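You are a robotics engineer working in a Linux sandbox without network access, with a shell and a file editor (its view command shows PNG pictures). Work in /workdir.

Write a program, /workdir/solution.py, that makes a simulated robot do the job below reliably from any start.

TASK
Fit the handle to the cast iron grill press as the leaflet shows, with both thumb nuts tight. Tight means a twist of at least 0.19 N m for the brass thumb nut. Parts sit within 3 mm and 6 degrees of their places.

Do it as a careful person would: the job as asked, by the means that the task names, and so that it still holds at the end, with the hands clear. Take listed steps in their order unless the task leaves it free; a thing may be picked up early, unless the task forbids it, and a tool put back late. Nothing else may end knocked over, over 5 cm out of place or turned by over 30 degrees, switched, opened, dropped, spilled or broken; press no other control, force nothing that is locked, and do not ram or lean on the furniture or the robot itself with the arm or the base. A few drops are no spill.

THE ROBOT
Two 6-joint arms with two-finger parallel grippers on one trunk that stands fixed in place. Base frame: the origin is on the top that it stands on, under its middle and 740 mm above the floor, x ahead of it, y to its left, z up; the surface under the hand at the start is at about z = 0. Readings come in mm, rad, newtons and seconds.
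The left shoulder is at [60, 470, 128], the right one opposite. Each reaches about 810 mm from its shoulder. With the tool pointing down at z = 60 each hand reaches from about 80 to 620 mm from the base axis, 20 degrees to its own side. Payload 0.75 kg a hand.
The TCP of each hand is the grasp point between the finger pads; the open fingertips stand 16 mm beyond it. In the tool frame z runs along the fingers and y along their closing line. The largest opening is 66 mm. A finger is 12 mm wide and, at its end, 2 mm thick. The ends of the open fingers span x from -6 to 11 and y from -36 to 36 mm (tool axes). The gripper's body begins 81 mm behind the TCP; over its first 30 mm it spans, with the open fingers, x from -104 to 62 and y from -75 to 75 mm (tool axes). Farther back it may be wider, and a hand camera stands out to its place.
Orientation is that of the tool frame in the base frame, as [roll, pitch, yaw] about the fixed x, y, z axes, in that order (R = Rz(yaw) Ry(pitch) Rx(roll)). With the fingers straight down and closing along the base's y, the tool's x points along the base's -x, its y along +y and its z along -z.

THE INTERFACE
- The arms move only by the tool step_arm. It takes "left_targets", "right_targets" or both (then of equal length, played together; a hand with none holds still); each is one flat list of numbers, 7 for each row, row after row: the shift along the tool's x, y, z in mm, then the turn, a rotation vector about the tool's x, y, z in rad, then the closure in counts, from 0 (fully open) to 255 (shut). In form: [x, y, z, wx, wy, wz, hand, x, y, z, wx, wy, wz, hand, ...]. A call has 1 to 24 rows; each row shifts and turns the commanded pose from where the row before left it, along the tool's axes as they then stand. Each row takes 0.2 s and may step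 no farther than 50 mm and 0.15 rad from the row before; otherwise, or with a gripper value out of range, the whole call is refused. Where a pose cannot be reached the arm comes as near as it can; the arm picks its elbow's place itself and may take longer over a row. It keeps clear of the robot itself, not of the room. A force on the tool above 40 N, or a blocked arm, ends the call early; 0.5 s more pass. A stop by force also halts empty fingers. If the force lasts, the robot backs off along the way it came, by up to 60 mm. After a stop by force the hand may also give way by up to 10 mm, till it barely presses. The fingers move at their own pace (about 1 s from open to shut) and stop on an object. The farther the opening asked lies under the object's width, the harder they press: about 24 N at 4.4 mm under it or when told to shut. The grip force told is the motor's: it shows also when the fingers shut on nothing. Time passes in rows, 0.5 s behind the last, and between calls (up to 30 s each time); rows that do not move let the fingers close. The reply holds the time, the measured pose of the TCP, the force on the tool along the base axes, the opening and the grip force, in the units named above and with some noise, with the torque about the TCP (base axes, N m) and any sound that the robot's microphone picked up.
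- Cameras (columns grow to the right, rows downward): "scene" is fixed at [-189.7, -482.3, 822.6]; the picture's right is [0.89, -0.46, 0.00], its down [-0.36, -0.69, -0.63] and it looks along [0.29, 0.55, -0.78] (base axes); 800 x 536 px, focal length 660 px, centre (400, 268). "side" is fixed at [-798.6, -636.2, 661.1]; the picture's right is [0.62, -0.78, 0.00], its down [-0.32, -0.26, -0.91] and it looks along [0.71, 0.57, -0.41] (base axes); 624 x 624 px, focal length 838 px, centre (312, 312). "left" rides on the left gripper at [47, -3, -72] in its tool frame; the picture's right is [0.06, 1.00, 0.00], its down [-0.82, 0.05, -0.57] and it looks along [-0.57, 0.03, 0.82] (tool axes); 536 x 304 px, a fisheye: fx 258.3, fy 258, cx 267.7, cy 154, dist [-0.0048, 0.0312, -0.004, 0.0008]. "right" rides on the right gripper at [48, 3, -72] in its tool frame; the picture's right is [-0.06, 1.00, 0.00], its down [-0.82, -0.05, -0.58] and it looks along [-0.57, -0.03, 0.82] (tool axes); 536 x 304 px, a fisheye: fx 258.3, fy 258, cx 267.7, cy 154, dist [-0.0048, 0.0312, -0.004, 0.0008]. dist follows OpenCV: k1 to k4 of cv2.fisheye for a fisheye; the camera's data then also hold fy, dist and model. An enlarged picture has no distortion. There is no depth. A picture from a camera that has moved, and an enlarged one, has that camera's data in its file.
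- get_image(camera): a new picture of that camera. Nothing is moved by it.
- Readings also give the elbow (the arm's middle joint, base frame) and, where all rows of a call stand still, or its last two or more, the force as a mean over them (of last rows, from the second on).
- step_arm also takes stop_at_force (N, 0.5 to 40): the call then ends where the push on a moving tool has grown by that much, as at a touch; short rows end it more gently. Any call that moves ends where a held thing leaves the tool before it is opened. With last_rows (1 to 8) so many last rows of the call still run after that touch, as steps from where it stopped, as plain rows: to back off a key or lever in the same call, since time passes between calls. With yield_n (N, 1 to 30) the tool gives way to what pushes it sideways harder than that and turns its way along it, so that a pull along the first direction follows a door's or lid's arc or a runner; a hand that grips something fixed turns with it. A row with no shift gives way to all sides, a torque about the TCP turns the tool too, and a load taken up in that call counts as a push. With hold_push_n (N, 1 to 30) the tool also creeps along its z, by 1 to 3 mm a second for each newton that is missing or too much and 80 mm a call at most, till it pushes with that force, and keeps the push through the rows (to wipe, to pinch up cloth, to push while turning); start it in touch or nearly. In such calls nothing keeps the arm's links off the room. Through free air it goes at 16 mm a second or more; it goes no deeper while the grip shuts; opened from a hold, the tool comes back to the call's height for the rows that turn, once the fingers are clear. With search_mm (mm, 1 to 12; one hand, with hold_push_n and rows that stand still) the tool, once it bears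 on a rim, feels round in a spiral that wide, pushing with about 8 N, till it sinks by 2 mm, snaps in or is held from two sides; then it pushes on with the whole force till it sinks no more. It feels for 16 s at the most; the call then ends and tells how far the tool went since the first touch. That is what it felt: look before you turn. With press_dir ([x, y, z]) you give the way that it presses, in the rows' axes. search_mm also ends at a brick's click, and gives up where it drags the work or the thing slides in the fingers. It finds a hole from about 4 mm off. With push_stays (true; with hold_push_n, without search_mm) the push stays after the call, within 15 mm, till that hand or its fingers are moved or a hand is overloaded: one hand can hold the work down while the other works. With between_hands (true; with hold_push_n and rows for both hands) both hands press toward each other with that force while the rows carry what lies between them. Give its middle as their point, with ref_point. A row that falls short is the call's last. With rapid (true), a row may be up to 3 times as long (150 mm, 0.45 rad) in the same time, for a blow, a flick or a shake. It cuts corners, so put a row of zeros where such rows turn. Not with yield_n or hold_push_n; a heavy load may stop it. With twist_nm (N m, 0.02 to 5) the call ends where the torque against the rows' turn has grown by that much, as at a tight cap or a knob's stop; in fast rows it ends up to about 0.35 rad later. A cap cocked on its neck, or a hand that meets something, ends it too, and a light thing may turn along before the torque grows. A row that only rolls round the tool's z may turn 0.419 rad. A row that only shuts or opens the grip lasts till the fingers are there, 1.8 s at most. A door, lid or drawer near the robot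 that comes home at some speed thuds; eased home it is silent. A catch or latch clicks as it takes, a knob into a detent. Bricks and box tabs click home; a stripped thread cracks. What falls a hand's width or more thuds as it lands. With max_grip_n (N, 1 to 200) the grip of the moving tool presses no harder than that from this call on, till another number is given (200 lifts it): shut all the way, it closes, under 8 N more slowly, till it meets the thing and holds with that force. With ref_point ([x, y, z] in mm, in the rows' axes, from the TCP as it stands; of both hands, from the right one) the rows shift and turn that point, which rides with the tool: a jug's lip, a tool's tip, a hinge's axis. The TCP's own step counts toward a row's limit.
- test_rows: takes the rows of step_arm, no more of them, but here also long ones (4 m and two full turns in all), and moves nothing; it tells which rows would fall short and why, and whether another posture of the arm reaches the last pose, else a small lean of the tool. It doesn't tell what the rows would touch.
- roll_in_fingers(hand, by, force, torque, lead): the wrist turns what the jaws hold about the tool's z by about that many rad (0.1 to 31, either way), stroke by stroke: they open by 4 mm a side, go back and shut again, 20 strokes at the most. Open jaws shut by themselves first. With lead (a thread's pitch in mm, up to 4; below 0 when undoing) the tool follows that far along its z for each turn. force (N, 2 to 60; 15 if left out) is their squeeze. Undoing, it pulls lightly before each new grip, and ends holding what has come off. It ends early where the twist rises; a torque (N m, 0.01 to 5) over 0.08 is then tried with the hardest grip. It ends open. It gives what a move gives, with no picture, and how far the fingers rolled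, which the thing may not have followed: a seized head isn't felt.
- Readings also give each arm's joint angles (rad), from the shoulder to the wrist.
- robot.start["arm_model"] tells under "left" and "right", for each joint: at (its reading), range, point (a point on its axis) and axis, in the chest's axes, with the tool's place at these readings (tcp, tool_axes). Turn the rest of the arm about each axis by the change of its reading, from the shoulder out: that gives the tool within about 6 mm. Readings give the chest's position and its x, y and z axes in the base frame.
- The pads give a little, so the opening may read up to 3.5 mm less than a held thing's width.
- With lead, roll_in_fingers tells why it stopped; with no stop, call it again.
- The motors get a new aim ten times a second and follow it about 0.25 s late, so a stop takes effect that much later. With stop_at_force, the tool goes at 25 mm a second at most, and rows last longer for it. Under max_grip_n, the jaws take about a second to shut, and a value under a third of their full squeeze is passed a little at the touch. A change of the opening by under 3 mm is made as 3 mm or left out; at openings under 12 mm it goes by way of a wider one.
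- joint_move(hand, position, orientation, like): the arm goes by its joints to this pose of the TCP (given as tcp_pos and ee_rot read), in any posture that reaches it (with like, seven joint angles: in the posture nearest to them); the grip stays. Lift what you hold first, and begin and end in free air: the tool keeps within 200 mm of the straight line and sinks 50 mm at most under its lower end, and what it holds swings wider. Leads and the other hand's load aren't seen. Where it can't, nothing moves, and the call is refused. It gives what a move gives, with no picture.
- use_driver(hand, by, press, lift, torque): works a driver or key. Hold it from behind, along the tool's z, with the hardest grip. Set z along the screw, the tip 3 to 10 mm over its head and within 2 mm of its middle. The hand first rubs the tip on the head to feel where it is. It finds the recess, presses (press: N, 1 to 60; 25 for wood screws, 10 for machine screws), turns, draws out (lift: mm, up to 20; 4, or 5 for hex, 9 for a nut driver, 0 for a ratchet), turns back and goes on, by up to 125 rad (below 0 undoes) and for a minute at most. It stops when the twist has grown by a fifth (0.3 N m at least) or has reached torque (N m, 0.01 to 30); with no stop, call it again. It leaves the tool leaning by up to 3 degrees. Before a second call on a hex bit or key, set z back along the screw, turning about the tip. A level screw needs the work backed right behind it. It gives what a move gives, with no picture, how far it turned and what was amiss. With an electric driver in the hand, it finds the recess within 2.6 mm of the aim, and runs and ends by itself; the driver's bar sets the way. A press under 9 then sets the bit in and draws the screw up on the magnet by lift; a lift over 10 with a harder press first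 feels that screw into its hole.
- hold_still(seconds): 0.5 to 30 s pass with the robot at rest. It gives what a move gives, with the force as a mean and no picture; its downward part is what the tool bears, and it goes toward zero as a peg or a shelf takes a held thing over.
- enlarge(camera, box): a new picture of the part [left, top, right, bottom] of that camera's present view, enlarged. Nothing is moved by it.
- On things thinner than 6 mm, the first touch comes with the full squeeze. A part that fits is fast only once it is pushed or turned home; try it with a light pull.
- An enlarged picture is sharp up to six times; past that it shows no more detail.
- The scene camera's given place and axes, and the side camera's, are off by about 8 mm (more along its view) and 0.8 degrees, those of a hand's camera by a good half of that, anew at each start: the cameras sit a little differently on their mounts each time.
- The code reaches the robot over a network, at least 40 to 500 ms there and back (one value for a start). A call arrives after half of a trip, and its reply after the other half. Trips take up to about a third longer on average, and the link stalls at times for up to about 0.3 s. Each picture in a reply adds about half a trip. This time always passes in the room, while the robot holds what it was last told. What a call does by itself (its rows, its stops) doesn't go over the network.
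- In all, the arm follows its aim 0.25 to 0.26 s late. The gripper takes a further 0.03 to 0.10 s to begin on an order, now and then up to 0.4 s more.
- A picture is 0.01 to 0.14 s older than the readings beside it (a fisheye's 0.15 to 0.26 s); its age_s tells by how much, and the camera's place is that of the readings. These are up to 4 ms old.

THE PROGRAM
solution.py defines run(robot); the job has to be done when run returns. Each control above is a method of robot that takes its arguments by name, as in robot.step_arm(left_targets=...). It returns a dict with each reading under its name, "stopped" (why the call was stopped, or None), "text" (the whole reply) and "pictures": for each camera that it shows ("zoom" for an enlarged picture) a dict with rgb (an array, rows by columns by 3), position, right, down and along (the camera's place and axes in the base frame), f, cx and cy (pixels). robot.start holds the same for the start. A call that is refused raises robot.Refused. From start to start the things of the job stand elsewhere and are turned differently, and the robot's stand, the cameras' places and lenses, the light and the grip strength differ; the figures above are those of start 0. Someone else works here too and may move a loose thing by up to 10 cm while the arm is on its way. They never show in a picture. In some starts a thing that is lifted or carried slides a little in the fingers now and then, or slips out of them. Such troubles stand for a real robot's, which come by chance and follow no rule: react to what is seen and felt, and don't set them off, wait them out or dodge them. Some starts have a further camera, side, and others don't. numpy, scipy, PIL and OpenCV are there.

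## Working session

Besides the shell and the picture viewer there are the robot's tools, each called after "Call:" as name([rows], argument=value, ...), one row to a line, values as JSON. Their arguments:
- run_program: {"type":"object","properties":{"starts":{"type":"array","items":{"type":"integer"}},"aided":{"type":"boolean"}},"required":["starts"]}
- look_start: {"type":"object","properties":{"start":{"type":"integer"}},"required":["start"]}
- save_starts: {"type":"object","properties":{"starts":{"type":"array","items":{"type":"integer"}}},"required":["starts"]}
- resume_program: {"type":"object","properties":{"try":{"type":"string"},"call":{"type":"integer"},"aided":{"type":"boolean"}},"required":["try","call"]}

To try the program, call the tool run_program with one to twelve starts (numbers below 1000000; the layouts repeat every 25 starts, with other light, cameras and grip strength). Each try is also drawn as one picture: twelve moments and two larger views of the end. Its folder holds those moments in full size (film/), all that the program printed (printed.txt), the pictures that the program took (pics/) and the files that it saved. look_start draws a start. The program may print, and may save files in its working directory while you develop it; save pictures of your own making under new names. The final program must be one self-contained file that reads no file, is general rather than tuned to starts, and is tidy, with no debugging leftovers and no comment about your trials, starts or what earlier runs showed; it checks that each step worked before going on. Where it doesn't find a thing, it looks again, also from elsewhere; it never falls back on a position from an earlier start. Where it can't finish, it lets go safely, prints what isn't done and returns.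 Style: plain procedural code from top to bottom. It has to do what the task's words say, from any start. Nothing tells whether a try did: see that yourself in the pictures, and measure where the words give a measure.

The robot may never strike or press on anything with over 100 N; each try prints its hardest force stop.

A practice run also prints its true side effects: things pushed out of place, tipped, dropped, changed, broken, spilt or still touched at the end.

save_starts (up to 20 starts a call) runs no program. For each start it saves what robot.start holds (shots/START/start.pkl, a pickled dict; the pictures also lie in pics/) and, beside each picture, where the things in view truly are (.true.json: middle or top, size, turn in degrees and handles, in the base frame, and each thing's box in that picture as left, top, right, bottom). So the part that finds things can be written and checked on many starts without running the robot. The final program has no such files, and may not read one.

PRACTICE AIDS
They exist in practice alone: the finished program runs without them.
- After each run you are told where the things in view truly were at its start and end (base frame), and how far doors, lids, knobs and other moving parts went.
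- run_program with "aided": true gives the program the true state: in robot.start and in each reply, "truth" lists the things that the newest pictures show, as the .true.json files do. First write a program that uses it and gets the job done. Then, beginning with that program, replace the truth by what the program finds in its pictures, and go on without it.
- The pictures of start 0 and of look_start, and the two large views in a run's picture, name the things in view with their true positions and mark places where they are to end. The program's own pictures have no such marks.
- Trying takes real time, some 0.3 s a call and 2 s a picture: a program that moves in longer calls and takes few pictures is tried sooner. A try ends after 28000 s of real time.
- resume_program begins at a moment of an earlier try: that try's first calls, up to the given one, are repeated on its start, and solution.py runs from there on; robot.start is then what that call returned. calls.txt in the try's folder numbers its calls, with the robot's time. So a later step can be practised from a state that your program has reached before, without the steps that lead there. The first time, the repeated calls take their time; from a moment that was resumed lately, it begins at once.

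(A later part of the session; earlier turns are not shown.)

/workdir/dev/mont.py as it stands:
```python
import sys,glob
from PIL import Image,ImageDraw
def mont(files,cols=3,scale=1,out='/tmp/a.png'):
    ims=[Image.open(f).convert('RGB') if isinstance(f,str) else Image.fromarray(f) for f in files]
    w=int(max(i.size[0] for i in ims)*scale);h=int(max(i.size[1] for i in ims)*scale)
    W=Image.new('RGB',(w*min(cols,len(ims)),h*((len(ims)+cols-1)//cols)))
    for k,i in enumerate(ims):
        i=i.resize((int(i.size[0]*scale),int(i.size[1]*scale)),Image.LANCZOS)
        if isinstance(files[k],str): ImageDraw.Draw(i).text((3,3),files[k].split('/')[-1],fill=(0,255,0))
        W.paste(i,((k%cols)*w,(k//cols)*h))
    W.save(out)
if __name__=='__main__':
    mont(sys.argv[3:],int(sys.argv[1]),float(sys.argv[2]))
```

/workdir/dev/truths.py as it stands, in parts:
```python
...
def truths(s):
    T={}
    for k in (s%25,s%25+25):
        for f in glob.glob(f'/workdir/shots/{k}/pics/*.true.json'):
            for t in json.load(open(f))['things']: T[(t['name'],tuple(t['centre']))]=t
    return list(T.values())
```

```bash
cd /workdir && cat src/60_plate.py src/70_job.py
```

```text
# ---------------------------------------------------------------- the plate

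def find_plate(hand):
    """Look for the plate from farther off, wherever it now is."""
    for yaw, distance in ((10, 300), (-50, 330), (60, 380)):
        forget(PLACE, (100, 100, 1))
        go_to_look(hand, plate_pose()[:3, 3], SIDE[hand] * yaw * DEG, 20 * DEG, distance)
        view = take(hand)
        if any(fit_plate(view, place, 40) for place in spot_plate(view)):
            return
    raise Mishap("the plate was not found again")


def look_at_stud(hand, stud, tool):
    """Measure the plate from just above a stud, with the tool turned as it is to be."""
    go_to_look(hand, seat(stud, STUD_TOP)[:3, 3], *yaw_and_lean(tool), 150, ahead=12)
    return fit_plate(take(hand), S.state[PLACE])


def sight(hand, studs, tool):
    """Measure the plate and these studs' tips."""
    forget(PLACE, (2, 2, 0.5 * DEG))
    for stud in studs:
        look_at_stud(hand, stud, tool)
        if not fit_stud(hand, stud):
            find_plate(hand)
            raise Mishap("a stud is not where it was")


def margin_above(hand, T):
    return waist_margin(hand, pose(T[:3, 3], pointing(0)))


def best_hand(T):
    return max(HANDS, key=lambda hand: margin_above(hand, T))


def shortfall(place):
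    """By how many mm the plate would stand too near the robot for the nuts to be turned and the handle to be set."""
    plate = flat_pose(*place)
    nuts = [6 - margin_above(best_hand(T), T) for T in (seat(1, 0, plate), seat(-1, 0, plate))]
    handle = 3 - max(waist_margin("left", plate @ pose(rotation=pointing(0, lean * DEG))) for lean in (15, -15))
    return np.linalg.norm(np.maximum([*nuts, handle / 2], 0))


def pulls(place, stud, blocks):
    """The lengths by which a stud may be pulled ahead, each with the plate's place after it."""
    def room(place):
        return distances(shell(PLATE, flat_pose(*place)), blocks).min()

    least, arm = min(room(place), 6), stud * HANDLE.holes[1]
    for length in range(0, 46, 3):
        yield length, place
        across = np.array([-np.sin(place[2]), np.cos(place[2])])
        spin = arm * across[0] / (arm ** 2 + PLATE_GYRATION ** 2)
        place = place + 3 * np.r_[[1, 0] - spin * arm * across, spin]
        if room(place) < least or np.hypot(*(place - S.origin)[:2]) > 46 or abs(place - S.origin)[2] > 22 * DEG:
            return


def plan_pull():
    """The stud and the length of the first of the two pulls that help most; None if none would help."""
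    place, blocks = S.state[PLACE], loose_blocks() + surroundings()
    plans = [(shortfall(end) + 0.02 * (first + second), stud, first) for stud in (1, -1)
             for first, between in pulls(place, stud, blocks) if first > 3
             for second, end in pulls(between, -stud, blocks)]
    return min(plans)[1:] if plans and min(plans)[0] < shortfall(place) - 2.5 else None


def pull(stud, length):
    """Take a stud in the fingers and slide it ahead on the table."""
    hand, blocks = best_hand(seat(stud, 0)), obstacles() + [leaflet_block(nearer=length)]
    way = max((stance(hand, STUD, seat(stud, 0), grip, blocks, (9,)) for grip, _ in grips(STUD, range(-30, 31, 6))),
              key=lambda way: way.merit)
    if way.room < 0:
        return
    grip = inverse(seat(stud, 0)) @ way.tool
    sight(hand, (stud,), way.tool)
    tool = seat(stud, 0) @ grip
    note("pull", hand, stud, length, round(way.room, 1), np.degrees(yaw_and_lean(tool)))
    set_fingers(hand, way.gap)
    move(hand, shifted(tool, UP * 65), pace=10)
    settle(hand, shifted(tool, UP * 65), np.zeros(3), tolerances(1.5, 3, 1.5, 3), tries=3)
    if move(hand, tool, pace=8):
        set_fingers(hand, 0)
        lead = 7
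        while holds(hand, STUD) and lead < 17:
            move(hand, shifted(tool, [length + lead, 0, 0]), pace=2)
            short = tool[0, 3] + length - tool_now(hand)[0, 3]
            note("  pulled", lead, finger_gap(hand), pose_error(hand, shifted(tool, [length, 0, 0]), np.zeros(3))[:3], S.reply[hand + "_force"])
            if short < 2:
                break
            lead += short
        set_fingers(hand, way.gap)
    climb(hand)
    find_plate(hand)


def bring_within_reach():
    """Slide the plate ahead, a stud at a time and as little as will do, till the hands can work from above."""
    for _ in range(5):
        best = plan_pull()
        note("reach", round(shortfall(S.state[PLACE]), 1), S.state[PLACE] - S.origin, best, [round(margin_above(best_hand(seat(s, 0)), seat(s, 0))) for s in (1, -1)])
        if best is None:
            return
        pull(*best)


# ---------------------------------------------------------------- setting parts over the studs

def fine(shape):
    return tolerances(0.4, 1.8, 0.7, 3 if is_round(shape) else 0.4)


def has_slid(hand):
    """Measure the held part anew. Tells by how many mm it has moved in the fingers."""
    before = S.held[hand].pose
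    measure_held(hand)
    return np.linalg.norm((S.held[hand].pose - before)[:3, 3])


def enter(hand, stud, turned, aside):
    """Put the held part's holes on the studs' tips, aiming so far aside. False if it doesn't go down."""
    part = S.held[hand]

    def tool(height):
        return seat(stud, height) @ pose([*aside, 0], turned) @ inverse(part.pose)

    move(hand, tool(STUD_TOP + 6), pace=7)
    for _ in range(3):
        miss = settle(hand, tool(STUD_TOP + 4), part.pose[:3, 3], fine(part.shape))
        note("settled", round(miss, 1), pose_error(hand, tool(STUD_TOP + 4), part.pose[:3, 3]) * [1, 1, 1, 57, 57, 57])
        if has_slid(hand) < 1:
            break
    nudge(hand, tool(NUT_REST), part.pose[:3, 3], fine(part.shape))
    slid = has_slid(hand)
    error = pose_error(hand, tool(NUT_REST), part.pose[:3, 3])
    note("entered", error * [1, 1, 1, 57, 57, 57], round(slid, 1), S.reply[hand + "_force"])
    return error[2] > -3.5 and np.hypot(*error[:2]) < 3


def set_on(hand, stud, z):
    """Bring the held part over its stud or studs, and lower it to this height."""
    part = S.held[hand]
    way = stance(hand, part.shape, seat(stud, z), inverse(part.pose), obstacles(), (4.5,))
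    note("over", round(way.room, 1), round(way.merit, 1), np.degrees(yaw_and_lean(way.tool)) if way.room > -99 else "")
    if way.room < -2:
        raise Mishap(f"the {part.shape.name} can't be brought to its place as it is held")
    sight(hand, (stud,) if stud else (1, -1), way.tool)
    measure_held(hand)

    def tool(height):
        return seat(stud, height) @ pose(rotation=way.turned) @ inverse(part.pose)

    S.tried.append((part.shape, stud))
    move(hand, tool(STUD_TOP + 20), pace=10)
    for aside in ((0, 0), (1.5, 0), (-1.5, 0), (0, 1.5), (0, -1.5)):
        if enter(hand, stud, way.turned, aside):
            move(hand, tool(z), pace=4)
            note("lowered", pose_error(hand, tool(z), part.pose[:3, 3]) * [1, 1, 1, 57, 57, 57], S.reply[hand + "_force"])
            if pose_error(hand, tool(z), part.pose[:3, 3])[2] > -5:
                return
        rise(hand, STUD_TOP + 6 - (tool_now(hand) @ part.pose)[2, 3])
    raise Mishap(f"the {part.shape.name} did not go down over the stud")


def seen_on(hand, shape, stud, z, spread=3):
    """The pose of a part that should sit at about this height on its stud or studs; None if it isn't seen there."""
    T = seat(stud, z)
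    view = take_close(hand, apply(T, UP * shape.top), 1.2 * shape.half[0] + 20)
    fit = fit_part(view, view.log, shape, inverse(camera_pose(view)) @ T, (2, 2, spread, 0.01, 0.01, 0.5), 5)
    note("   on", shape.name, fit.x[:3] + UP * z, round(fit.share, 2), fit.count)
    return T @ fit.change if fit.share > 0.5 and fit.count > 25 and np.abs(fit.x[:3]).max() < 5 else None


def is_on(hand, shape, stud, z):
    """Look from above whether a part sits on its stud or studs."""
    forget(PLACE, (2, 2, 0.5 * DEG))
    if not look_at_stud(hand, stud, pose(rotation=pointing(0, 15 * DEG))):
        find_plate(hand)
        look_at_stud(hand, stud, pose(rotation=pointing(0, 15 * DEG)))
    return seen_on(hand, shape, stud, z) is not None


def mount(shape, stud, z):
    """Set a part over a stud, or over both, to rest at this height. One that has slipped may already be there."""
    if (shape, stud) not in S.tried or not is_on(S.working, shape, stud, z):
        hand = fetch(shape, seat(stud, z))
        set_on(hand, stud, z)
        let_go(hand)
        rise(hand, 45)
        if seen_on(hand, shape, stud, z) is None:
            raise Mishap(f"the {shape.name} is not seen in its place")
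    S.mounted.append((shape, stud, z))


# ---------------------------------------------------------------- the nuts

def nut_grip(hand, centre, yaw):
    """The tool's pose round a nut with this middle, from straight above or as nearly so as the arm can."""
    pads, R = np.r_[centre[:2], max(centre[2] + 7, NUT_SEAT + 8)], pointing(yaw)
    tool = pose(pads - R @ NUT_PADS, R)
    return tipped(hand, tool, pads, np.array([0, 1, 0]), 9) @ tool


def take_nut(hand, stud, z, spread):
    """Measure a nut between the open fingers, and shut them round its axis. Tells its height."""
    T = seen_on(hand, NUT, stud, z, spread)
    if T is None:
        raise Mishap("a nut is not where it was")
    S.state[PLACE][:2] += 0.5 * (T - seat(stud, 0))[:2, 3]
    tool = nut_grip(hand, T[:3, 3], yaw_and_lean(tool_now(hand))[0])
    miss = settle(hand, tool, NUT_PADS, tolerances(0.7, 1.2, 1.2, 10), tries=4)
    set_fingers(hand, 0)
    note("  took", round(miss, 1), pose_error(hand, tool, NUT_PADS) * [1, 1, 1, 57, 57, 57], finger_gap(hand))
    if not holds(hand, NUT):
        raise Mishap("the fingers did not shut on a nut as they should")
    return T[2, 3]


def release_nut(hand, wrist):
    """Open the fingers and turn the wrist back to this angle."""
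    set_fingers(hand, NUT_GAP)
    if S.stopped:
        pin(hand)
    roll(hand, wrist - wrist_angle(hand))


def twisted(hand, by, pace, torque):
    """Turn the held nut on. True if the twist rose by this torque."""
    roll(hand, by, pace, twist_nm=torque)
    S.stopped = bool(S.reply["stopped"])
    return "torque grew" in S.reply["text"]


def screw_down(stud):
    """Run a nut down its stud, stroke by stroke, and tighten it."""
    hand, z = best_hand(seat(stud, 0)), S.nut_height.get(stud, NUT_REST)
    tool = nut_grip(hand, seat(stud, z)[:3, 3], 0)
    forget(PLACE, (2, 2, 0.5 * DEG))
    if not look_at_stud(hand, stud, tool):
        find_plate(hand)
        look_at_stud(hand, stud, tool)
    set_fingers(hand, NUT_GAP)
    T = seen_on(hand, NUT, stud, z)
    if T is None:
        raise Mishap("a nut is not on its stud")
    tool = nut_grip(hand, T[:3, 3], 0)
    note("screw", hand, stud, np.degrees(yaw_and_lean(tool)))
    move(hand, shifted(tool, UP * 25), pace=10)
    settle(hand, shifted(tool, UP * 25), NUT_PADS, tolerances(1.2, 3, 1.5, 5), tries=4)
    move(hand, tool, pace=6)
    square = wrist_angle(hand)
    roll(hand, -STROKE / 2 - square)
    for _ in range(16):
        z = S.nut_height[stud] = take_nut(hand, stud, z, 1.5)
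        if twisted(hand, STROKE, 0.41 if z > NUT_SEAT + 1.5 else 0.24, 0.14):
            break
        release_nut(hand, -STROKE / 2)
        z = max(z - STROKE / (2 * np.pi), NUT_SEAT)
    if z > NUT_SEAT + 2:
        raise Mishap("a nut does not run down its stud")
    for torque in TIGHT * np.array([1.25, 1.25, 1.15, 1.15, 1.05, 1.05]):
        release_nut(hand, square - 0.25)
        take_nut(hand, stud, NUT_SEAT, 0.3)
        if twisted(hand, 0.5, 0.05, float(torque)):
            note("TIGHT", torque)
            set_fingers(hand, NUT_GAP)
            return climb(hand)
    raise Mishap("a nut did not take the twist asked for")


# ---------------------------------------------------------------- the job

def leave_off():
    """Get the hand that is at work empty and clear of the table."""
    hand = S.working
    if hand in S.held:
        climb(hand)
        put_down(hand, S.held[hand].origin)
    elif hand and S.grip[hand] == 255:
        let_go(hand)
    if hand:
        climb(hand)


def persist(step, *arguments):
    """Do a step, and begin it anew after a mishap."""
    for attempt in range(8):
        try:
            if attempt:
                leave_off()
            return step(*arguments)
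        except (Mishap, S.robot.Refused) as mishap:
            trouble = mishap
            note("MISHAP", mishap)
    raise Unfinished(trouble)


def prepare():
    """Find the plate, calibrate both hands by it, and look over the table. Each attempt begins with another camera."""
    for hand in HANDS:
        park(hand)
    camera = S.cameras.pop(0)
    S.cameras.append(camera)
    if camera in HANDS:
        travel(camera, pose([240, SIDE[camera] * 170, 300], pointing(SIDE[camera] * 70 * DEG)))
    places = spot_plate(take(camera))
    if not places:
        raise Mishap("the plate was not found")
    S.state[PLACE], S.leaflet, views = places[0], None, []
    forget(PLACE, (20, 20, 0.1))
    for hand in HANDS[::-1]:
        views += calibrate(hand)
        S.leaflet = find_leaflet(views)
        fit_fingers(hand)
        for spot in search_spots(hand)[:3]:
            look_over(spot, 330)
    S.origin = S.state[PLACE].copy()


STEPS = [("find the plate", prepare), ("bring the plate within reach", bring_within_reach),
         ("set the first standoff", mount, STANDOFF, 1, STANDOFF_SEAT),
         ("set the second standoff", mount, STANDOFF, -1, STANDOFF_SEAT),
         ("set the handle", mount, HANDLE, 0, HANDLE_SEAT),
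         ("set the first nut", mount, NUT, 1, NUT_REST),
         ("set the second nut", mount, NUT, -1, NUT_REST),
         ("tighten the first nut", screw_down, 1), ("tighten the second nut", screw_down, -1)]


def run(robot):
    begin(robot)
    left_to_do = list(STEPS)
    try:
        while left_to_do:
            persist(*left_to_do[0][1:])
            left_to_do.pop(0)
        print("The handle is fitted and both nuts are tight.")
    except Unfinished as trouble:
        print(f"Stopped because {trouble}. Not done:", ", ".join(step[0] for step in left_to_do))
    try:
        persist(leave_off)
        persist(park, S.working or "left")
    except Unfinished as trouble:
        print(f"The hand is not clear because {trouble}.")
```

```bash
cd /workdir && ls dev && cat dev/mk.sh dev/e13.py dev/e14.py dev/mock.py dev/ed.py
```

```text
a1.py
a2.py
a3.py
a4.py
a5.py
a6.py
a7.py
b1.py
b2.py
b3.py
b4.py
b5.py
b6.py
b7.py
b8.py
c1.py
c2.py
c3.py
c4.py
c5.py
c6.py
c7.py
c8.py
c9.py
calib1.pkl
ck.py
d1.py
d2.py
d3.py
drops.pkl
drops.py
e1.py
e10.py
e11.py
e12.py
e13.py
e14.py
e2.py
e3.py
e4.py
e5.py
e6.py
e7.py
e8.py
e9.py
ed.py
f1.py
feas.py
g1.py
g2.py
g3.py
g4.py
g5.py
kin.py
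lay.py
lib0.py
log.py
mk.sh
mock.py
mont.py
off.py
plot.py
scr.py
t1.py
texts.py
truths.py
v0.py
#!/bin/bash
# usage: [CK=checkpoint.pkl] mk.sh experiment.py  -> solution.py with logging
cd /workdir; cat src/[0-9]*.py dev/log.py "$@" > solution.py
if [ -n "$CK" ]; then python3 -c "
import pickle,base64,zlib,sys
d=pickle.load(open('$CK','rb'))
for v in d['lens'].values(): v.whole=None; v.log=v.log*0
print('CK=',repr(base64.b64encode(zlib.compress(pickle.dumps(d)))))" >> solution.py; fi
python3 -m py_compile solution.py && date
_persist=persist; _begin=begin; ALL=list(STEPS)
def persist(step,*a):
    import traceback
    try: _persist(step,*a)
    except Unfinished: raise
    except Exception:
        note(traceback.format_exc()); save(); raise
    for k,s in enumerate(ALL):
        if s[1] is step and s[2:]==a: S.next=k+1; checkpoint('prep reach s1 s2 h n1 n2 t1 t2'.split()[k])
    if step is park: save()
def begin(robot):
    if 'arm_model' in robot.start and robot.start['time_s']<1: return _begin(robot)
    restore(robot); del STEPS[:S.next]
rng=np.random.default_rng(int(time.time()))
def drop(hand,shape,stud):
    global play
    fetch(hand,shape,seat(stud,50))
    part=S.held.pop(hand); mode=rng.integers(3)
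    if mode: climb(hand)
    here=tool_now(hand); old=play
    def p(hand,rows,end,**o):
        rows=np.reshape(rows,(-1,7)); k=rng.integers(max(1,len(rows)-4)); rows[k:,6]=40; S.grip[hand]=40; S.k=k/max(1,len(rows)-3)
        return old(hand,rows.ravel().tolist(),end,**o)
    target=shifted(here,UP*70) if mode==0 else viewpoint(hand,seat(stud,STUD_TOP)[:3,3],rng.uniform(-1,1),rng.uniform(0,.5),150,12)
    play=p; move(hand,target,pace=10 if mode==0 else 30); play=old
    spot=(here[:3,3]+S.k*(target-here)[:3,3])*[1,1,0]
    known=[t['centre'] for t in S.robot.start['truth']]+SEEN
    look_over(hand,spot,330)
    new=[t for t in truth(shape.name,S.truth) if min(np.linalg.norm(np.subtract(t['centre'],k)) for k in known)>2.5]
    for t in new[:1]:
        SEEN.append(t['centre']); note('DROPPED',shape.name,'mode',mode,'from',spot[:2].round(),t['centre'],'yaw',t['yaw'],'tilt',t['tilt'],t['foot_top_z'])
        if t['centre'][2]>-10 and (t['tilt']>2 or rng.random()<0.3):
            look_over(hand,np.array(t['centre'],float),170+shape.half[0]*1.5)
            if go_to_look(hand,np.array(t['centre'],float),rng.uniform(-1.5,1.5),rng.uniform(-.4,.5),135): take_close(hand,np.array(t['centre'],float),1.2*shape.half[0]+20)
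    if not new: note('DROPPED',shape.name,'not in view',spot)
SEEN=[]
def run(robot):
    begin(robot)
    try:
        persist(prepare); checkpoint('prep')
        for a in [('right',NUT,1),('right',NUT,-1),('right',NUT,1),('left',STANDOFF,1),('left',STANDOFF,-1),('left',HANDLE,0)]:
            try: drop(*a)
            except Mishap as m: note('MISHAP',m); leave_off()
        checkpoint('end')
    finally: save()
"""A stand-in robot with ideal motion and stale pictures: catches crashes and endless loops before a real try."""
import sys,pickle,json,glob,os,numpy as np
from scipy.spatial.transform import Rotation as Rot
os.makedirs('/tmp/mock',exist_ok=True); os.chdir('/tmp/mock')
G={}; exec(compile(open('/workdir/solution.py').read(),'solution.py','exec'),G)
sys.path.insert(0,'/workdir/dev'); from truths import truths
class Robot:
    class Refused(Exception): pass
    def __init__(s,n):
        s.start=pickle.load(open(f'/workdir/shots/{n}/start.pkl','rb')); s.start['truth']=truths(n); s.r={k:v for k,v in s.start.items() if k!='pictures'}; s.n=0
        s.T={h:G['pose'](s.start[h+'_tcp_pos'],Rot.from_euler('xyz',s.start[h+'_ee_rot']).as_matrix()) for h in G['HANDS']}
    def out(s,**k):
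        s.n+=1; r=dict(s.r,text='',stopped=None,pictures={},**k); return r
    def step_arm(s,**k):
        for h in G['HANDS']:
            rows=np.reshape(k.get(h+'_targets',[]),(-1,7)); assert len(rows)<=24
            for row in rows:
                assert np.linalg.norm(row[:3])<=50 and (np.linalg.norm(row[3:6])<=0.15 or (abs(row[3:5]).max()<1e-9 and abs(row[5])<=.419)) and 0<=row[6]<=255,row
                s.T[h]=s.T[h]@G['pose'](row[:3],G['turn'](row[3:6])); s.r[h+'_finger_gap']=66*(1-row[6]/255)
                q=np.array(s.r[h+'_joint angles'])[G['JOINTS']]; q,e=G['solve_joints'](h,s.T[h],q,true=False)
                if e>1 or q[0]>1.338 or abs(q[5])>3.05: 
                    print('mock: out of reach',h,q.round(2),round(e,1)); s.bad=s.__dict__.get('bad',0)+1; assert s.bad<8
                s.r[h+'_joint angles']=list(np.insert(q,2,0))
            if len(rows):
                T=G['forward'](h,q-G['lag_at'](h,q)[0])[0]; s.r[h+'_tcp_pos']=list(T[:3,3]); s.r[h+'_ee_rot']=list(Rot.from_matrix(T[:3,:3]).as_euler('xyz'))
        r=s.out()
        if 'twist_nm' in k and (k['twist_nm']>.2 or len(rows)>20): r.update(text='the torque grew',stopped='x')
        return r
    def pic(s,c):
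        p=dict(s.start['pictures'][c])
        if c in s.T: T=s.T[c]@G['S'].mount[c]; p.update(position=T[:3,3],right=T[:3,0],down=T[:3,1],along=T[:3,2])
        return p
    def get_image(s,camera): return dict(text='',stopped=None,pictures={camera:s.pic(camera)},truth=s.start['truth'])
    def enlarge(s,camera,box): return dict(text='',stopped=None,pictures={'zoom':s.pic(camera)},truth=s.start['truth'])
    def joint_move(s,hand,position,orientation,like):
        s.T[hand]=G['pose'](position,Rot.from_euler('xyz',orientation).as_matrix()); return s.step_arm(**{hand+'_targets':[0]*6+[255*(1-min(66,s.r[hand+'_finger_gap'])/66)]})
    def __getattr__(s,name): return lambda **k:s.out()
import types
_fit=G['fit_edges']
def fit(*a,**k):
    f=_fit(*a,**k); return types.SimpleNamespace(x=np.array(a[4],float),spread=np.array(a[5]),share=1,count=99,surprise=0)
G['fit_edges']=fit
_spot=G['spot_plate']
G['spot_plate']=lambda v:_spot(v) if v.hand is None else [G['S'].state[38:].copy()]
TR=truths(int(sys.argv[1])); used=[]
def search(view,shape,centre,half,_s=G['search']):
    if view.hand is None: return _s(view,shape,centre,half)
    S=G['S']; out=[]
    if shape.name=='tray': return [(0.9,G['flat_pose'](*t['centre'][:2],np.radians(t['yaw']))) for t in TR if 'tray' in t['name'] and t['size'][0]==2*shape.half[0]]
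    if shape.name not in used:
        used.append(shape.name); seen=[]
        for t in TR:
            if shape.name in t['name'] and 'tray' not in t['name']: out.append((0.9,G['flat_pose'](*t['centre'][:2],np.radians(t['yaw']))))
        return out
    return [(0.9,p.pose) for p in S.loose if p.shape is shape]
G['search']=search
def leaflet(views):
    L=[t for t in TR if 'leaflet' in t['name']][0]; b=np.radians(L['yaw']+90)
    return G['flat_pose'](L['centre'][0]-96.5/np.cos(b),L['centre'][1],b),235
G['find_leaflet']=leaflet
G['holds']=lambda h,s:True
_pull=G['pull']
def pull(stud,length):
    p=dict(G['pulls'](G['S'].state[38:].copy(),stud,G['loose_blocks']()+G['surroundings']()))[length]; _pull(stud,length); G['S'].state[38:]=p
G['pull']=pull
r=Robot(int(sys.argv[1])); G['run'](r); print('mock ran to its end after',r.n,'moves')
import re,sys
def sub(f,a,b,n=1):
    s=open('/workdir/src/'+f).read(); assert s.count(a)>=1,(f,a); assert n==0 or s.count(a)==n,(f,a,s.count(a)); open('/workdir/src/'+f,'w').write(s.replace(a,b))
def fn(f,name,new):
    """replace a whole top-level function"""
    s=open('/workdir/src/'+f).read(); m=re.search(r'^def %s\(.*?(?=^def |^# ---|^[A-Z_]+ = |\Z)'%name,s,re.S|re.M); assert m,(f,name)
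    open('/workdir/src/'+f,'w').write(s[:m.start()]+(new.strip('\n')+'\n\n\n' if new.strip() else '')+s[m.end():])
```

```bash
cd /workdir && cat dev/g1.py dev/g5.py dev/lay.py dev/feas.py dev/ck.py; ls runs | tail -30
```

```text
import sys,time; sys.path.insert(0,'/workdir/dev')
from ck import *
SH={s.name:s for s in (NUT,STANDOFF,HANDLE)}
def load():
    C=pickle.load(open('/workdir/dev/drops.pkl','rb'))
    for c in C:
        vars(S).update(c['snap']); S.loose=[]; S.mounted=[]; S.held={}; S.upset=True
        for v in c['views']:
            v.whole=np.log(cv2.GaussianBlur(v.rgb.astype(np.float32),(0,0),0.8)+15); v.log=v.whole.copy(); v.log[v.nan]=np.nan
        yield c
        for v in c['views']: v.log=v.whole=None
def mid(shape,T): return apply(T,UP*shape.top/2)
if __name__=='__main__':
  for c in load():
    sh=SH[c['name']]
    if c['tilt']<3 or sh is HANDLE: continue
    v=c['views'][0]; S.state=v.state; t=time.time(); cam=camera_pose(v)
    centre=cam[:3,3]-cam[:3,2]*cam[2,3]/cam[2,2]; centre[2]=2
    found=sorted((f for dx,dy in product(np.arange(-165,166,110),repeat=2) for f in search_fallen(v,sh,centre+[dx,dy,0],55)),key=lambda f:-f[0])
    d=[np.linalg.norm(mid(sh,T)-c['c']) for s,T in found]; k=[i for i,x in enumerate(d) if x<14][:1]
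    print(c['run'][-3:],sh.name,c['tilt'],'rank',k,[(round(float(found[i][0]),2),round(np.degrees(np.arccos(found[i][1][2,2]))),round(float(d[i]))) for i in k],'false',[round(float(s),2) for (s,T),x in zip(found,d) if x>14][:4],round(time.time()-t,1))
from g1 import *
import off
G=off.__dict__
rng=np.random.default_rng(0)
for k,c in enumerate(load()):
    sh=SH[c['name']]
    if len(c['views'])<3 or k%2!=int(sys.argv[1]): continue
    vs=c['views'][1:]; S.state=vs[1].state; t=time.time()
    G['go_to_look']=lambda *a:True; G['take_close']=lambda *a:vs.pop(0); G['note']=lambda *a:print(c['run'][-3:],c['tilt'],a[1],a[3],(a[4]-c['c']).round(1) if a[3] else '',a[5:],end=' ')
    p=examine(sh,c['c']+rng.uniform(-8,8,3)*[1,1,0]); print(p and (middle_of(p)-c['c']).round(1)[2],round(time.time()-t,1))
import sys,time; sys.path.insert(0,'/workdir/dev')
from ck import *
def setup(n):
    offline(n); TR=truths(n); T={t['name']:t for t in TR}
    p=T['grill press plate']; S.state[PLACE]=[*p['centre'][:2],np.radians(p['yaw'])]; S.origin=S.state[PLACE].copy()
    L=T.get('grill press leaflet') or {'centre':[{20:400,21:367,22:390,23:400,24:400}[n],-50],'yaw':-90}
    b=np.radians(L['yaw']+90); foot=np.array(L['centre'][:2])-96.5*np.array([np.cos(b),np.sin(b)]); S.leaflet=(flat_pose(*foot,b),235)
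    for t in TR:
        if 'tray' in t['name']: S.trays['left' if 'handle' in t['name'] else 'right']=flat_pose(*t['centre'][:2],np.radians(t['yaw']))
    for t in TR:
        for sh in (HANDLE,STANDOFF,NUT):
            if sh.name in t['name'] and 'tray' not in t['name']: S.loose.append(SimpleNamespace(shape=sh,pose=flat_pose(*t['centre'][:2],np.radians(t['yaw']),t['foot_top_z'][0]),score=2))
if __name__=='__main__':
  for n in range(int(sys.argv[1]),25,2):
    for off in (0,1.3):
        setup(n); sg=1
        for h in HANDS:
            m=margin_above(h,plate_pose()); S.state[SLOT[h]][0]=off*DEG
            if margin_above(h,plate_pose())>m: S.state[SLOT[h]][0]*=-1
        seq=[]; t=time.time()
        for _ in range(5):
            b=plan_pull()
            if b is None: break
            seq.append(b); S.state[PLACE]=dict(pulls(S.state[PLACE].copy(),b[0],loose_blocks()+surroundings()))[b[1]]
        d=S.state[PLACE]-S.origin; t=time.time()-t
        part=[p for p in S.loose if p.shape is HANDLE][0]; S.loose=[p for p in S.loose if p.shape is not STANDOFF]
        way=plan('left',part,part.pose,seat(0,HANDLE_SEAT))
        print(n,off,seq,'moved',round(np.hypot(*d[:2])),round(d[2]/DEG),'studs',[round(margin_above(best_hand(seat(s,0)),seat(s,0))) for s in (1,-1)],'midL',round(margin_above('left',plate_pose())),'handle',way and (round(way.merit,1),np.degrees(yaw_and_lean(way.tool)).round()),round(t,1))
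import sys; sys.path.insert(0,'/workdir/dev')
from lay import *
for n in eval(sys.argv[1]):
  for off in (-1,1.3):
    setup(n)
    for h in HANDS:
        m=margin_above(h,plate_pose()); S.state[SLOT[h]][0]=off*DEG
        if (margin_above(h,plate_pose())-m)*off>0: S.state[SLOT[h]][0]*=-1
    for _ in range(5):
        b=plan_pull()
        if b is None: break
        S.state[PLACE]=dict(pulls(S.state[PLACE].copy(),b[0],loose_blocks()+surroundings()))[b[1]]
    out=[]
    for part in sorted(S.loose,key=lambda p:[STANDOFF,HANDLE,NUT].index(p.shape)):
        if is_round(part.shape): part.pose=pose(part.pose[:3,3])
        hand='right' if part.shape is NUT else 'left'; goal=seat(0,52) if part.shape is HANDLE else seat(1 if hand=='left' else -1,16 if hand=='left' else 80)
        if part.shape is HANDLE: S.loose=[p for p in S.loose if p.shape is not STANDOFF]
        way=plan(hand,part,part.pose,goal)
        if not way:
            for k,spot in enumerate(free_spots(hand,part,part.pose)):
                a=plan(hand,part,spot,goal); b=a and plan(hand,part,part.pose,spot,True)
                if b: break
            out.append((part.shape.name,part.pose[:3,3].round().tolist(),round(margin_above(hand,part.pose)),k,'goal',bool(a),'stage',b and (round(float(b.room),1),np.degrees(yaw_and_lean(b.tool)).round().tolist())))
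        elif way.merit<0: out.append((part.shape.name,'merit',round(float(way.merit),1)))
    if out: print(n,off,out,flush=True)
import off; globals().update({k:v for k,v in off.__dict__.items() if not k.startswith('__')})
def unslice(v):
    if isinstance(v,slice) and isinstance(v.stop,tuple): return ([s for s in (STANDOFF,HANDLE,NUT) if tuple(s)==v.stop]+[Shape(*v.stop)])[0]
    if isinstance(v,(list,tuple)) and not isinstance(v,Shape): return type(v)(map(unslice,v))
    if isinstance(v,dict): return {k:unslice(x) for k,x in v.items()}
    if isinstance(v,SimpleNamespace): return SimpleNamespace(**unslice(vars(v)))
    return v
def load_ck(f):
    d=unslice(pickle.load(open(f,'rb'))); d.pop('n'); vars(S).update(d); S.joints=getattr(S,'joints',{})
def rviews(run,ck):
    load_ck(ck); L=pickle.load(open(f'/workdir/runs/{run}/log.pkl','rb')); out={}; held=S.held; S.held={}
    ents=[e for e in L['log'] if e['name'] in('enlarge','get_image')]
    files=sorted((f for f in glob.glob(f'/workdir/runs/{run}/pics/*.png') if '/000_' not in f),key=lambda f:int(os.path.basename(f).split('_')[0]))[-len(ents):]
    for e,f in zip(ents,files):
        S.state=e['state']; take_readings(e["last"]); h=e['args']['camera']; p=loadpic(f); v=make_view(p,h if h in HANDS else None); v.rgb=p['rgb']; v.state=e['state']; v.file=f; v.e=e; out[int(os.path.basename(f).split('_')[0])]=v
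    S.state=L['state']; S.L=L; S.held=held
    return out
021_start204
021_start207
021_start208
021_start217
021_start221
022_start12
023_start302
023_start303
023_start304
023_start306
023_start307
023_start308
023_start311
023_start314
023_start315
023_start317
023_start319
023_start322
024_start302
024_start303
024_start304
024_start306
024_start307
024_start308
024_start311
024_start314
024_start315
024_start317
024_start319
024_start322
```

```bash
cd /workdir && cat dev/log.py dev/off.py dev/truths.py dev/drops.py; python3 - <<'E'
import sys; sys.path.insert(0,'/workdir/dev')
from truths import truths
for t in truths(0): print({k:v for k,v in t.items() if k!='box'})
E
```

```text
# ---------------------------------------------------------------- development only
import pickle, time
np.set_printoptions(precision=2,suppress=True,linewidth=170)
ODD=set(); LOG=[]; NOTES=open('notes.txt','w')
def note(*a): print('[%d %.0fs]'%(len(LOG),getattr(S,'reply',{}).get('time_s',0)),*a,file=NOTES,flush=True)
import faulthandler
WATCH=open('watchdog.txt','w')
_call=call
T0=time.time(); LIMIT=4000
faulthandler.dump_traceback_later(200,exit=True,file=WATCH)
def call(name,**k):
    if time.time()-T0>LIMIT or len(LOG)>2500:
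        save(); raise SystemError('watchdog: too long')
    faulthandler.dump_traceback_later(300,exit=True,file=WATCH)
    r=_call(name,**k)
    LOG.append(dict(n=len(LOG)+1,name=name,args=k,cmd={h:S.command[h].copy() for h in HANDS},state=S.state.copy(),r={a:b for a,b in r.items() if a!='pictures'},last={a:b for a,b in S.reply.items() if a not in('pictures','truth')}))
    if 'truth' in r:
        S.truth=r['truth']
        for t in r['truth']:
            if 'tray' not in t['name'] and 'leaflet' not in t['name'] and t['foot_top_z'][0]<30 and (t['tilt']>3 or t['foot_top_z'][0] not in(0,4,16)) and not S.held:
                key=(t['name'],tuple(t['centre']),t['tilt'])
                if key not in ODD: ODD.add(key); note('   TRUTH',t['name'],t['centre'],'yaw',t['yaw'],'tilt',t['tilt'],t['foot_top_z'])
    extra=[l for l in r['text'].split('\n') if l and not l.startswith(('time_s','left_','right_','chest')) and 'joints allow' not in l and l!='taken' and 'times; it has' not in l and name!='test_rows']
    if (extra or r['stopped']) and 'torque grew' not in r['text']: note('   <%s>'%name,extra,r['stopped'])
    return r
def save():
    pickle.dump(dict(log=LOG,start={a:b for a,b in S.robot.start.items() if a!='pictures'},mount=S.mount,state=S.state),open('log.pkl','wb'))
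def truth(name,things=None):
    return [t for t in (things or S.robot.start['truth']) if name in t['name'] and 'tray' not in t['name']]
import copyreg
copyreg.pickle(Shape,lambda s:(slice,(tuple(s),)))
def unslice(v):
    if isinstance(v,slice) and isinstance(v.stop,tuple): return ([s for s in (STANDOFF,HANDLE,NUT) if tuple(s)==v.stop]+[Shape(*v.stop)])[0]
    if isinstance(v,(list,tuple)) and not isinstance(v,Shape): return type(v)(map(unslice,v))
    if isinstance(v,dict): return {k:unslice(x) for k,x in v.items()}
    if isinstance(v,SimpleNamespace): return SimpleNamespace(**unslice(vars(v)))
    return v
def checkpoint(name):
    note('CHECKPOINT',name,'call',len(LOG)+N0[0])
    pickle.dump({k:v for k,v in vars(S).items() if k not in('robot','reply')}|dict(n=len(LOG)+N0[0]),open('ck_%s.pkl'%name,'wb'))
N0=[0]
def restore(robot):
    import base64,zlib; S.reply=robot.start
    d=unslice(pickle.loads(zlib.decompress(base64.b64decode(CK)))); N0[0]=d.pop('n')
    vars(S).update(d); S.robot=robot; S.joints={}; take_readings(robot.start)
import glob,pickle,json,sys,types,os
import numpy as np
from PIL import Image
for f in sorted(glob.glob('/workdir/src/[0-9]*.py')): exec(compile(open(f).read(),f,'exec'))
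from mont import mont
from truths import truths
np.set_printoptions(precision=2,suppress=True,linewidth=170)
def note(*a): print(*a)
def offline(s):
    begin(types.SimpleNamespace(start=pickle.load(open(f'/workdir/shots/{s}/start.pkl','rb')) if isinstance(s,int) else s))
def loadpic(f):
    c=json.load(open(f.replace('.png','.json'))); c['rgb']=np.array(Image.open(f).convert('RGB')); return c
def views(run,final=False):
    """all pictures of a run as views, by file number; view.state is the estimate when it was taken"""
    L=pickle.load(open(f'/workdir/runs/{run}/log.pkl','rb')); st=dict(L['start'])
    st['pictures']={c:loadpic(f'/workdir/runs/{run}/pics/000_{c}.png') for c in ('left','right','scene')}; offline(st); out={}
    ents=[e for e in L['log'] if e['name'] in('enlarge','get_image')]; files=sorted((f for f in glob.glob(f'/workdir/runs/{run}/pics/*.png') if '/000_' not in f),key=lambda f:int(os.path.basename(f).split('_')[0]))
    for e,f in zip(ents,files):
        S.state=L['state'] if final else e['state']
        take_readings(e["last"]); h=e['args']['camera']; p=loadpic(f); v=make_view(p,h if h in HANDS else None); v.rgb=p['rgb']; v.state=e['state']; v.file=f; v.e=e; out[int(os.path.basename(f).split('_')[0])]=v
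    S.state=L['state']; S.L=L
    return out
def draw(v,T,edges,im=None,c=(0,255,0)):
    im=v.rgb.copy() if im is None else im
    for p in pixels(v,apply(T,edges[:,0])): cv2.circle(im,(int(p[0]*16),int(p[1]*16)),10,c,-1,cv2.LINE_AA,4)
    return im
def masked(v):
    im=v.rgb.copy(); m=np.isnan(v.log[...,0]); im[m]=im[m]//2+np.array([0,0,100],np.uint8); return im
import json,glob,numpy as np
def truths(s):
    T={}
    for k in (s%25,s%25+25):
        for f in glob.glob(f'/workdir/shots/{k}/pics/*.true.json'):
            for t in json.load(open(f))['things']: T[(t['name'],tuple(t['centre']))]=t
    return list(T.values())
import sys; sys.path.insert(0,'/workdir/dev')
from ck import *
import re
def cases():
    """(run, shape, truth, views) for each dropped part that was looked at"""
    out=[]
    for d in sorted(glob.glob('/workdir/runs/024_*')):
        run=os.path.basename(d); V=list(rviews(run,d+'/ck_end.pkl').values()); snap={k:getattr(S,k) for k in('arm','mount','chest','trays','leaflet','lens','joints')}
        for l in open(d+'/notes.txt'):
            m=re.match(r'\[(\d+) .*DROPPED (\w+) mode.*\] (\[.*?\]) yaw (\S+) tilt (\S+)',l)
            if m:
                n=int(m[1]); c=np.array(eval(m[3])); vs=[]
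                for v in V:
                    if n-1<=v.e['n']<n+16 and any(np.abs(np.array(t['centre'])-c).max()<1.5 for t in v.e['r'].get('truth',[])):
                        if vs and np.abs(vs[-1].q-v.q).max()<0.03: vs.pop()
                        vs.append(v)
                out.append(dict(run=run,name=m[2],c=c,yaw=float(m[4]),tilt=float(m[5]),views=vs[:3],snap=snap))
    return out
if __name__=='__main__':
    C=cases()
    for c in C:
        for v in c['views']: v.e={'n':v.e['n'],'truth':v.e['r'].get('truth')}
    pickle.dump(C,open('/workdir/dev/drops.pkl','wb'))
    ims=[]
    for c in C:
        if c['tilt']>2:
            vars(S).update(c['snap']); row=[]
            for v in c['views']:
                S.state=v.state; uv=project(v,c['c'][None])[0]; r=int(v.focal[0]*(90 if c['name']=='handle' else 34)/np.linalg.norm(camera_pose(v)[:3,3]-c['c']))
                im=cv2.resize(cv2.getRectSubPix(v.rgb,(2*r,2*r),tuple(map(float,uv))),(160,160),interpolation=cv2.INTER_CUBIC); cv2.putText(im,f"{c['run'][-3:]} {c['tilt']:.0f}",(2,12),0,0.45,(0,255,0)); row.append(im)
            ims+=row+[np.zeros((160,160,3),np.uint8)]*(3-len(row))
    mont(ims,9,1)
{'name': 'grill press plate', 'centre': [167.0, -26.0, 44.0], 'size': [190.0, 104.0, 87.0], 'yaw': -88.0, 'tilt': 0, 'foot_top_z': [0.0, 87.0]}
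{'name': 'wooden press handle', 'centre': [160.0, 204.0, 15.0], 'size': [144.0, 30.0, 22.0], 'yaw': -93.0, 'tilt': 0, 'foot_top_z': [4.0, 26.0]}
{'name': 'steel standoff', 'centre': [86.0, 273.0, 22.0], 'size': [16.0, 15.0, 36.0], 'yaw': 25.0, 'tilt': 0, 'foot_top_z': [4.0, 40.0]}
{'name': 'steel standoff', 'centre': [88.0, 170.0, 22.0], 'size': [16.0, 15.0, 36.0], 'yaw': -93.0, 'tilt': 0, 'foot_top_z': [4.0, 40.0]}
{'name': 'brass thumb nut', 'centre': [131.0, -287.0, 12.0], 'size': [24.0, 23.0, 15.0], 'yaw': 113.0, 'tilt': 0, 'foot_top_z': [4.0, 19.0]}
{'name': 'brass thumb nut', 'centre': [81.0, -244.0, 12.0], 'size': [24.0, 23.0, 15.0], 'yaw': -180.0, 'tilt': 0, 'foot_top_z': [4.0, 19.0]}
{'name': 'grill press leaflet', 'centre': [378.0, -78.0, 133.0], 'size': [420.0, 193.0, 265.0], 'yaw': -100.0, 'tilt': 0, 'foot_top_z': [0.0, 265.0]}
{'name': 'press nut tray', 'centre': [135.0, -265.0, 7.0], 'size': [150.0, 170.0, 14.0], 'yaw': -90.0, 'tilt': 0, 'foot_top_z': [0.0, 14.0]}
{'name': 'press handle tray', 'centre': [125.0, 206.0, 7.0], 'size': [190.0, 170.0, 14.0], 'yaw': -93.0, 'tilt': 0, 'foot_top_z': [0.0, 14.0]}
```

View /workdir/start0/pics/000_scene.png

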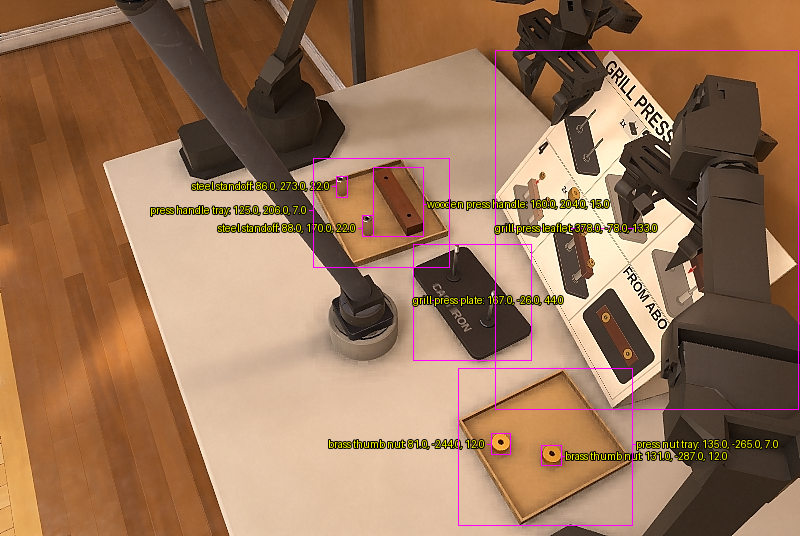

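```bash
cd /workdir && grep -h DROPPED runs/024_*/notes.txt | cut -c1-140 | awk '{$1="";$2="";print}' | sort | cut -c1-120; grep -h TRUTH runs/023_*/notes.txt | cut -c1-140 | head -20
```

```text
  DROPPED handle mode 1 from [168. 141.] [158.0, 176.0, 15.0] yaw -78.0 tilt 0 [4.0, 26.0]
  DROPPED handle mode 1 from [170. 135.] [166.0, 143.0, 21.0] yaw -62.0 tilt 5 [4.0, 38.0]
  DROPPED handle mode 1 from [171. 92.] [170.0, 77.0, 17.0] yaw 15.0 tilt 26 [0.0, 33.0]
  DROPPED handle not in view [160.4 220.08 0. ]
  DROPPED handle not in view [302.9 170.72 0. ]
  DROPPED nut mode 0 from [ 86. -231.] [82.0, -228.0, 12.0] yaw -66.0 tilt 0 [4.0, 19.0]
  DROPPED nut mode 1 from [ 166. -178.] [160.0, -172.0, 11.0] yaw -158.0 tilt 90 [-3.0, 26.0]
  DROPPED nut mode 1 from [ 177. -173.] [176.0, -87.0, 20.0] yaw -60.0 tilt 180 [12.0, 27.0]
  DROPPED nut mode 1 from [ 187. -242.] [179.0, -243.0, 12.0] yaw 107.0 tilt 0 [4.0, 19.0]
  DROPPED nut mode 1 from [ 196. -231.] [199.0, -248.0, 12.0] yaw -174.0 tilt 0 [4.0, 19.0]
  DROPPED nut mode 1 from [ 79. -164.] [177.0, -121.0, 20.0] yaw -123.0 tilt 180 [12.0, 27.0]
  DROPPED nut mode 1 from [ 92. -270.] [81.0, -273.0, 12.0] yaw -36.0 tilt 0 [4.0, 19.0]
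  DROPPED nut mode 2 from [ 105. -202.] [115.0, -153.0, 11.0] yaw -12.0 tilt 90 [-5.0, 28.0]
  DROPPED nut mode 2 from [ 115. -103.] [76.0, -158.0, 8.0] yaw -14.0 tilt 0 [0.0, 15.0]
  DROPPED nut mode 2 from [ 127. -196.] [104.0, -235.0, 12.0] yaw -49.0 tilt 180 [4.0, 19.0]
  DROPPED nut mode 2 from [ 131. -154.] [122.0, -214.0, 12.0] yaw 52.0 tilt 180 [4.0, 19.0]
  DROPPED nut mode 2 from [ 145. -137.] [145.0, -186.0, 12.0] yaw 110.0 tilt 0 [4.0, 19.0]
  DROPPED nut mode 2 from [ 146. -207.] [139.0, -225.0, 12.0] yaw -151.0 tilt 0 [4.0, 19.0]
  DROPPED nut mode 2 from [ 153. -105.] [25.0, -158.0, 11.0] yaw 4.0 tilt 90 [0.0, 23.0]
  DROPPED nut mode 2 from [ 169. -105.] [160.0, -114.0, 20.0] yaw -112.0 tilt 0 [12.0, 27.0]
  DROPPED nut mode 2 from [ 172. -205.] [168.0, -213.0, 12.0] yaw -171.0 tilt 0 [4.0, 19.0]
  DROPPED nut mode 2 from [ 173. -115.] [167.0, -122.0, 20.0] yaw 156.0 tilt 0 [12.0, 27.0]
  DROPPED nut mode 2 from [ 183. -221.] [176.0, -244.0, 12.0] yaw 107.0 tilt 0 [4.0, 19.0]
  DROPPED nut mode 2 from [ 204. -125.] [186.0, -153.0, 9.0] yaw -9.0 tilt 14 [-2.0, 20.0]
  DROPPED nut mode 2 from [ 273. -194.] [240.0, -226.0, 12.0] yaw 38.0 tilt 180 [4.0, 19.0]
  DROPPED nut mode 2 from [ 304. -200.] [298.0, -213.0, 12.0] yaw -152.0 tilt 0 [4.0, 19.0]
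  DROPPED nut mode 2 from [153. -89.] [141.0, -99.0, 23.0] yaw -130.0 tilt 90 [9.0, 38.0]
  DROPPED nut not in view [ 119.64 -305.59 0. ]
  DROPPED nut not in view [ 135.78 -272.05 0. ]
  DROPPED nut not in view [ 143.6 -184.84 0. ]
  DROPPED nut not in view [ 144.03 -312.92 0. ]
  DROPPED nut not in view [ 171.9 -214.12 0. ]
  DROPPED nut not in view [ 174.28 -120.25 0. ]
  DROPPED nut not in view [ 176.56 -215.99 0. ]
  DROPPED nut not in view [ 176.95 -312.41 0. ]
  DROPPED nut not in view [ 256.96 -248.55 0. ]
  DROPPED nut not in view [ 62.43 -199.21 0. ]
  DROPPED standoff mode 0 from [100. 191.] [91.0, 187.0, 22.0] yaw -85.0 tilt 0 [4.0, 40.0]
  DROPPED standoff mode 0 from [163. 209.] [166.0, 214.0, 8.0] yaw -7.0 tilt 90 [-3.0, 19.0]
  DROPPED standoff mode 0 from [215. 227.] [208.0, 226.0, 22.0] yaw 63.0 tilt 0 [4.0, 40.0]
  DROPPED standoff mode 1 from [ 76. 184.] [65.0, 187.0, 22.0] yaw -143.0 tilt 0 [4.0, 40.0]
  DROPPED standoff mode 1 from [ 97. 179.] [86.0, 181.0, 22.0] yaw 180.0 tilt 0 [4.0, 40.0]
  DROPPED standoff mode 1 from [127. 62.] [128.0, 126.0, 18.0] yaw 154.0 tilt 115 [1.0, 36.0]
  DROPPED standoff mode 1 from [129. 47.] [124.0, 50.0, 18.0] yaw 16.0 tilt 0 [0.0, 36.0]
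  DROPPED standoff mode 1 from [150. 79.] [104.0, 162.0, 12.0] yaw -153.0 tilt 90 [2.0, 22.0]
  DROPPED standoff mode 1 from [156. 43.] [245.0, 107.0, 8.0] yaw 139.0 tilt 90 [-2.0, 18.0]
  DROPPED standoff mode 1 from [162. -43.] [166.0, -5.0, 20.0] yaw -15.0 tilt 90 [9.0, 31.0]
  DROPPED standoff mode 2 from [ 63. 188.] [53.0, 191.0, 15.0] yaw -88.0 tilt 60 [0.0, 31.0]
  DROPPED standoff mode 2 from [100. 142.] [92.0, 146.0, 22.0] yaw 33.0 tilt 0 [4.0, 40.0]
  DROPPED standoff mode 2 from [134. 68.] [85.0, 53.0, 8.0] yaw 57.0 tilt 90 [-2.0, 18.0]
  DROPPED standoff mode 2 from [136. 83.] [144.0, 77.0, 17.0] yaw 57.0 tilt 52 [-2.0, 36.0]
  DROPPED standoff mode 2 from [156. 73.] [107.0, 268.0, 19.0] yaw -158.0 tilt 64 [1.0, 36.0]
  DROPPED standoff mode 2 from [179. 131.] [225.0, 78.0, 8.0] yaw -3.0 tilt 90 [0.0, 15.0]
  DROPPED standoff not in view [ 63.76 187.85 0. ]
  DROPPED standoff not in view [ 64.79 285.01 0. ]
  DROPPED standoff not in view [105.48 105.12 0. ]
  DROPPED standoff not in view [137.01 288.14 0. ]
  DROPPED standoff not in view [207.95 227.24 0. ]
[83 188s]    TRUTH black keeper bar [55.0, 218.0, -269.0] yaw -90.0 tilt 0 [-276.0, -262.0]
[84 191s]    TRUTH black keeper bar [55.0, 263.0, -269.0] yaw -90.0 tilt 0 [-276.0, -262.0]
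[84 191s]    TRUTH notched side rail [55.0, 308.0, -256.0] yaw 0.0 tilt 0 [-276.0, -236.0]
[98 223s]    TRUTH notched side rail [55.0, 353.0, -256.0] yaw 0.0 tilt 0 [-276.0, -236.0]
[111 244s]    TRUTH steel standoff [99.0, 224.0, 12.0] yaw 13.0 tilt 90 [1.0, 22.0]
[173 344s]    TRUTH steel standoff [219.0, -17.0, 20.0] yaw -128.0 tilt 90 [9.0, 31.0]
[145 296s]    TRUTH steel standoff [90.0, 239.0, 12.0] yaw -44.0 tilt 90 [2.0, 22.0]
[13 27s]    TRUTH sausage roller frame [155.0, -75.0, -253.0] yaw -90.0 tilt 0 [-280.0, -226.0]
[79 169s]    TRUTH notched side rail [155.0, 308.0, -256.0] yaw 0.0 tilt 0 [-276.0, -236.0]
[79 169s]    TRUTH black keeper bar [155.0, 218.0, -269.0] yaw -90.0 tilt 0 [-276.0, -262.0]
[79 169s]    TRUTH black keeper bar [155.0, 263.0, -269.0] yaw -90.0 tilt 0 [-276.0, -262.0]
[79 169s]    TRUTH notched side rail [155.0, 353.0, -256.0] yaw 0.0 tilt 0 [-276.0, -236.0]
[302 646s]    TRUTH brass thumb nut [48.0, -195.0, 13.0] yaw 20.0 tilt 4 [4.0, 22.0]
```

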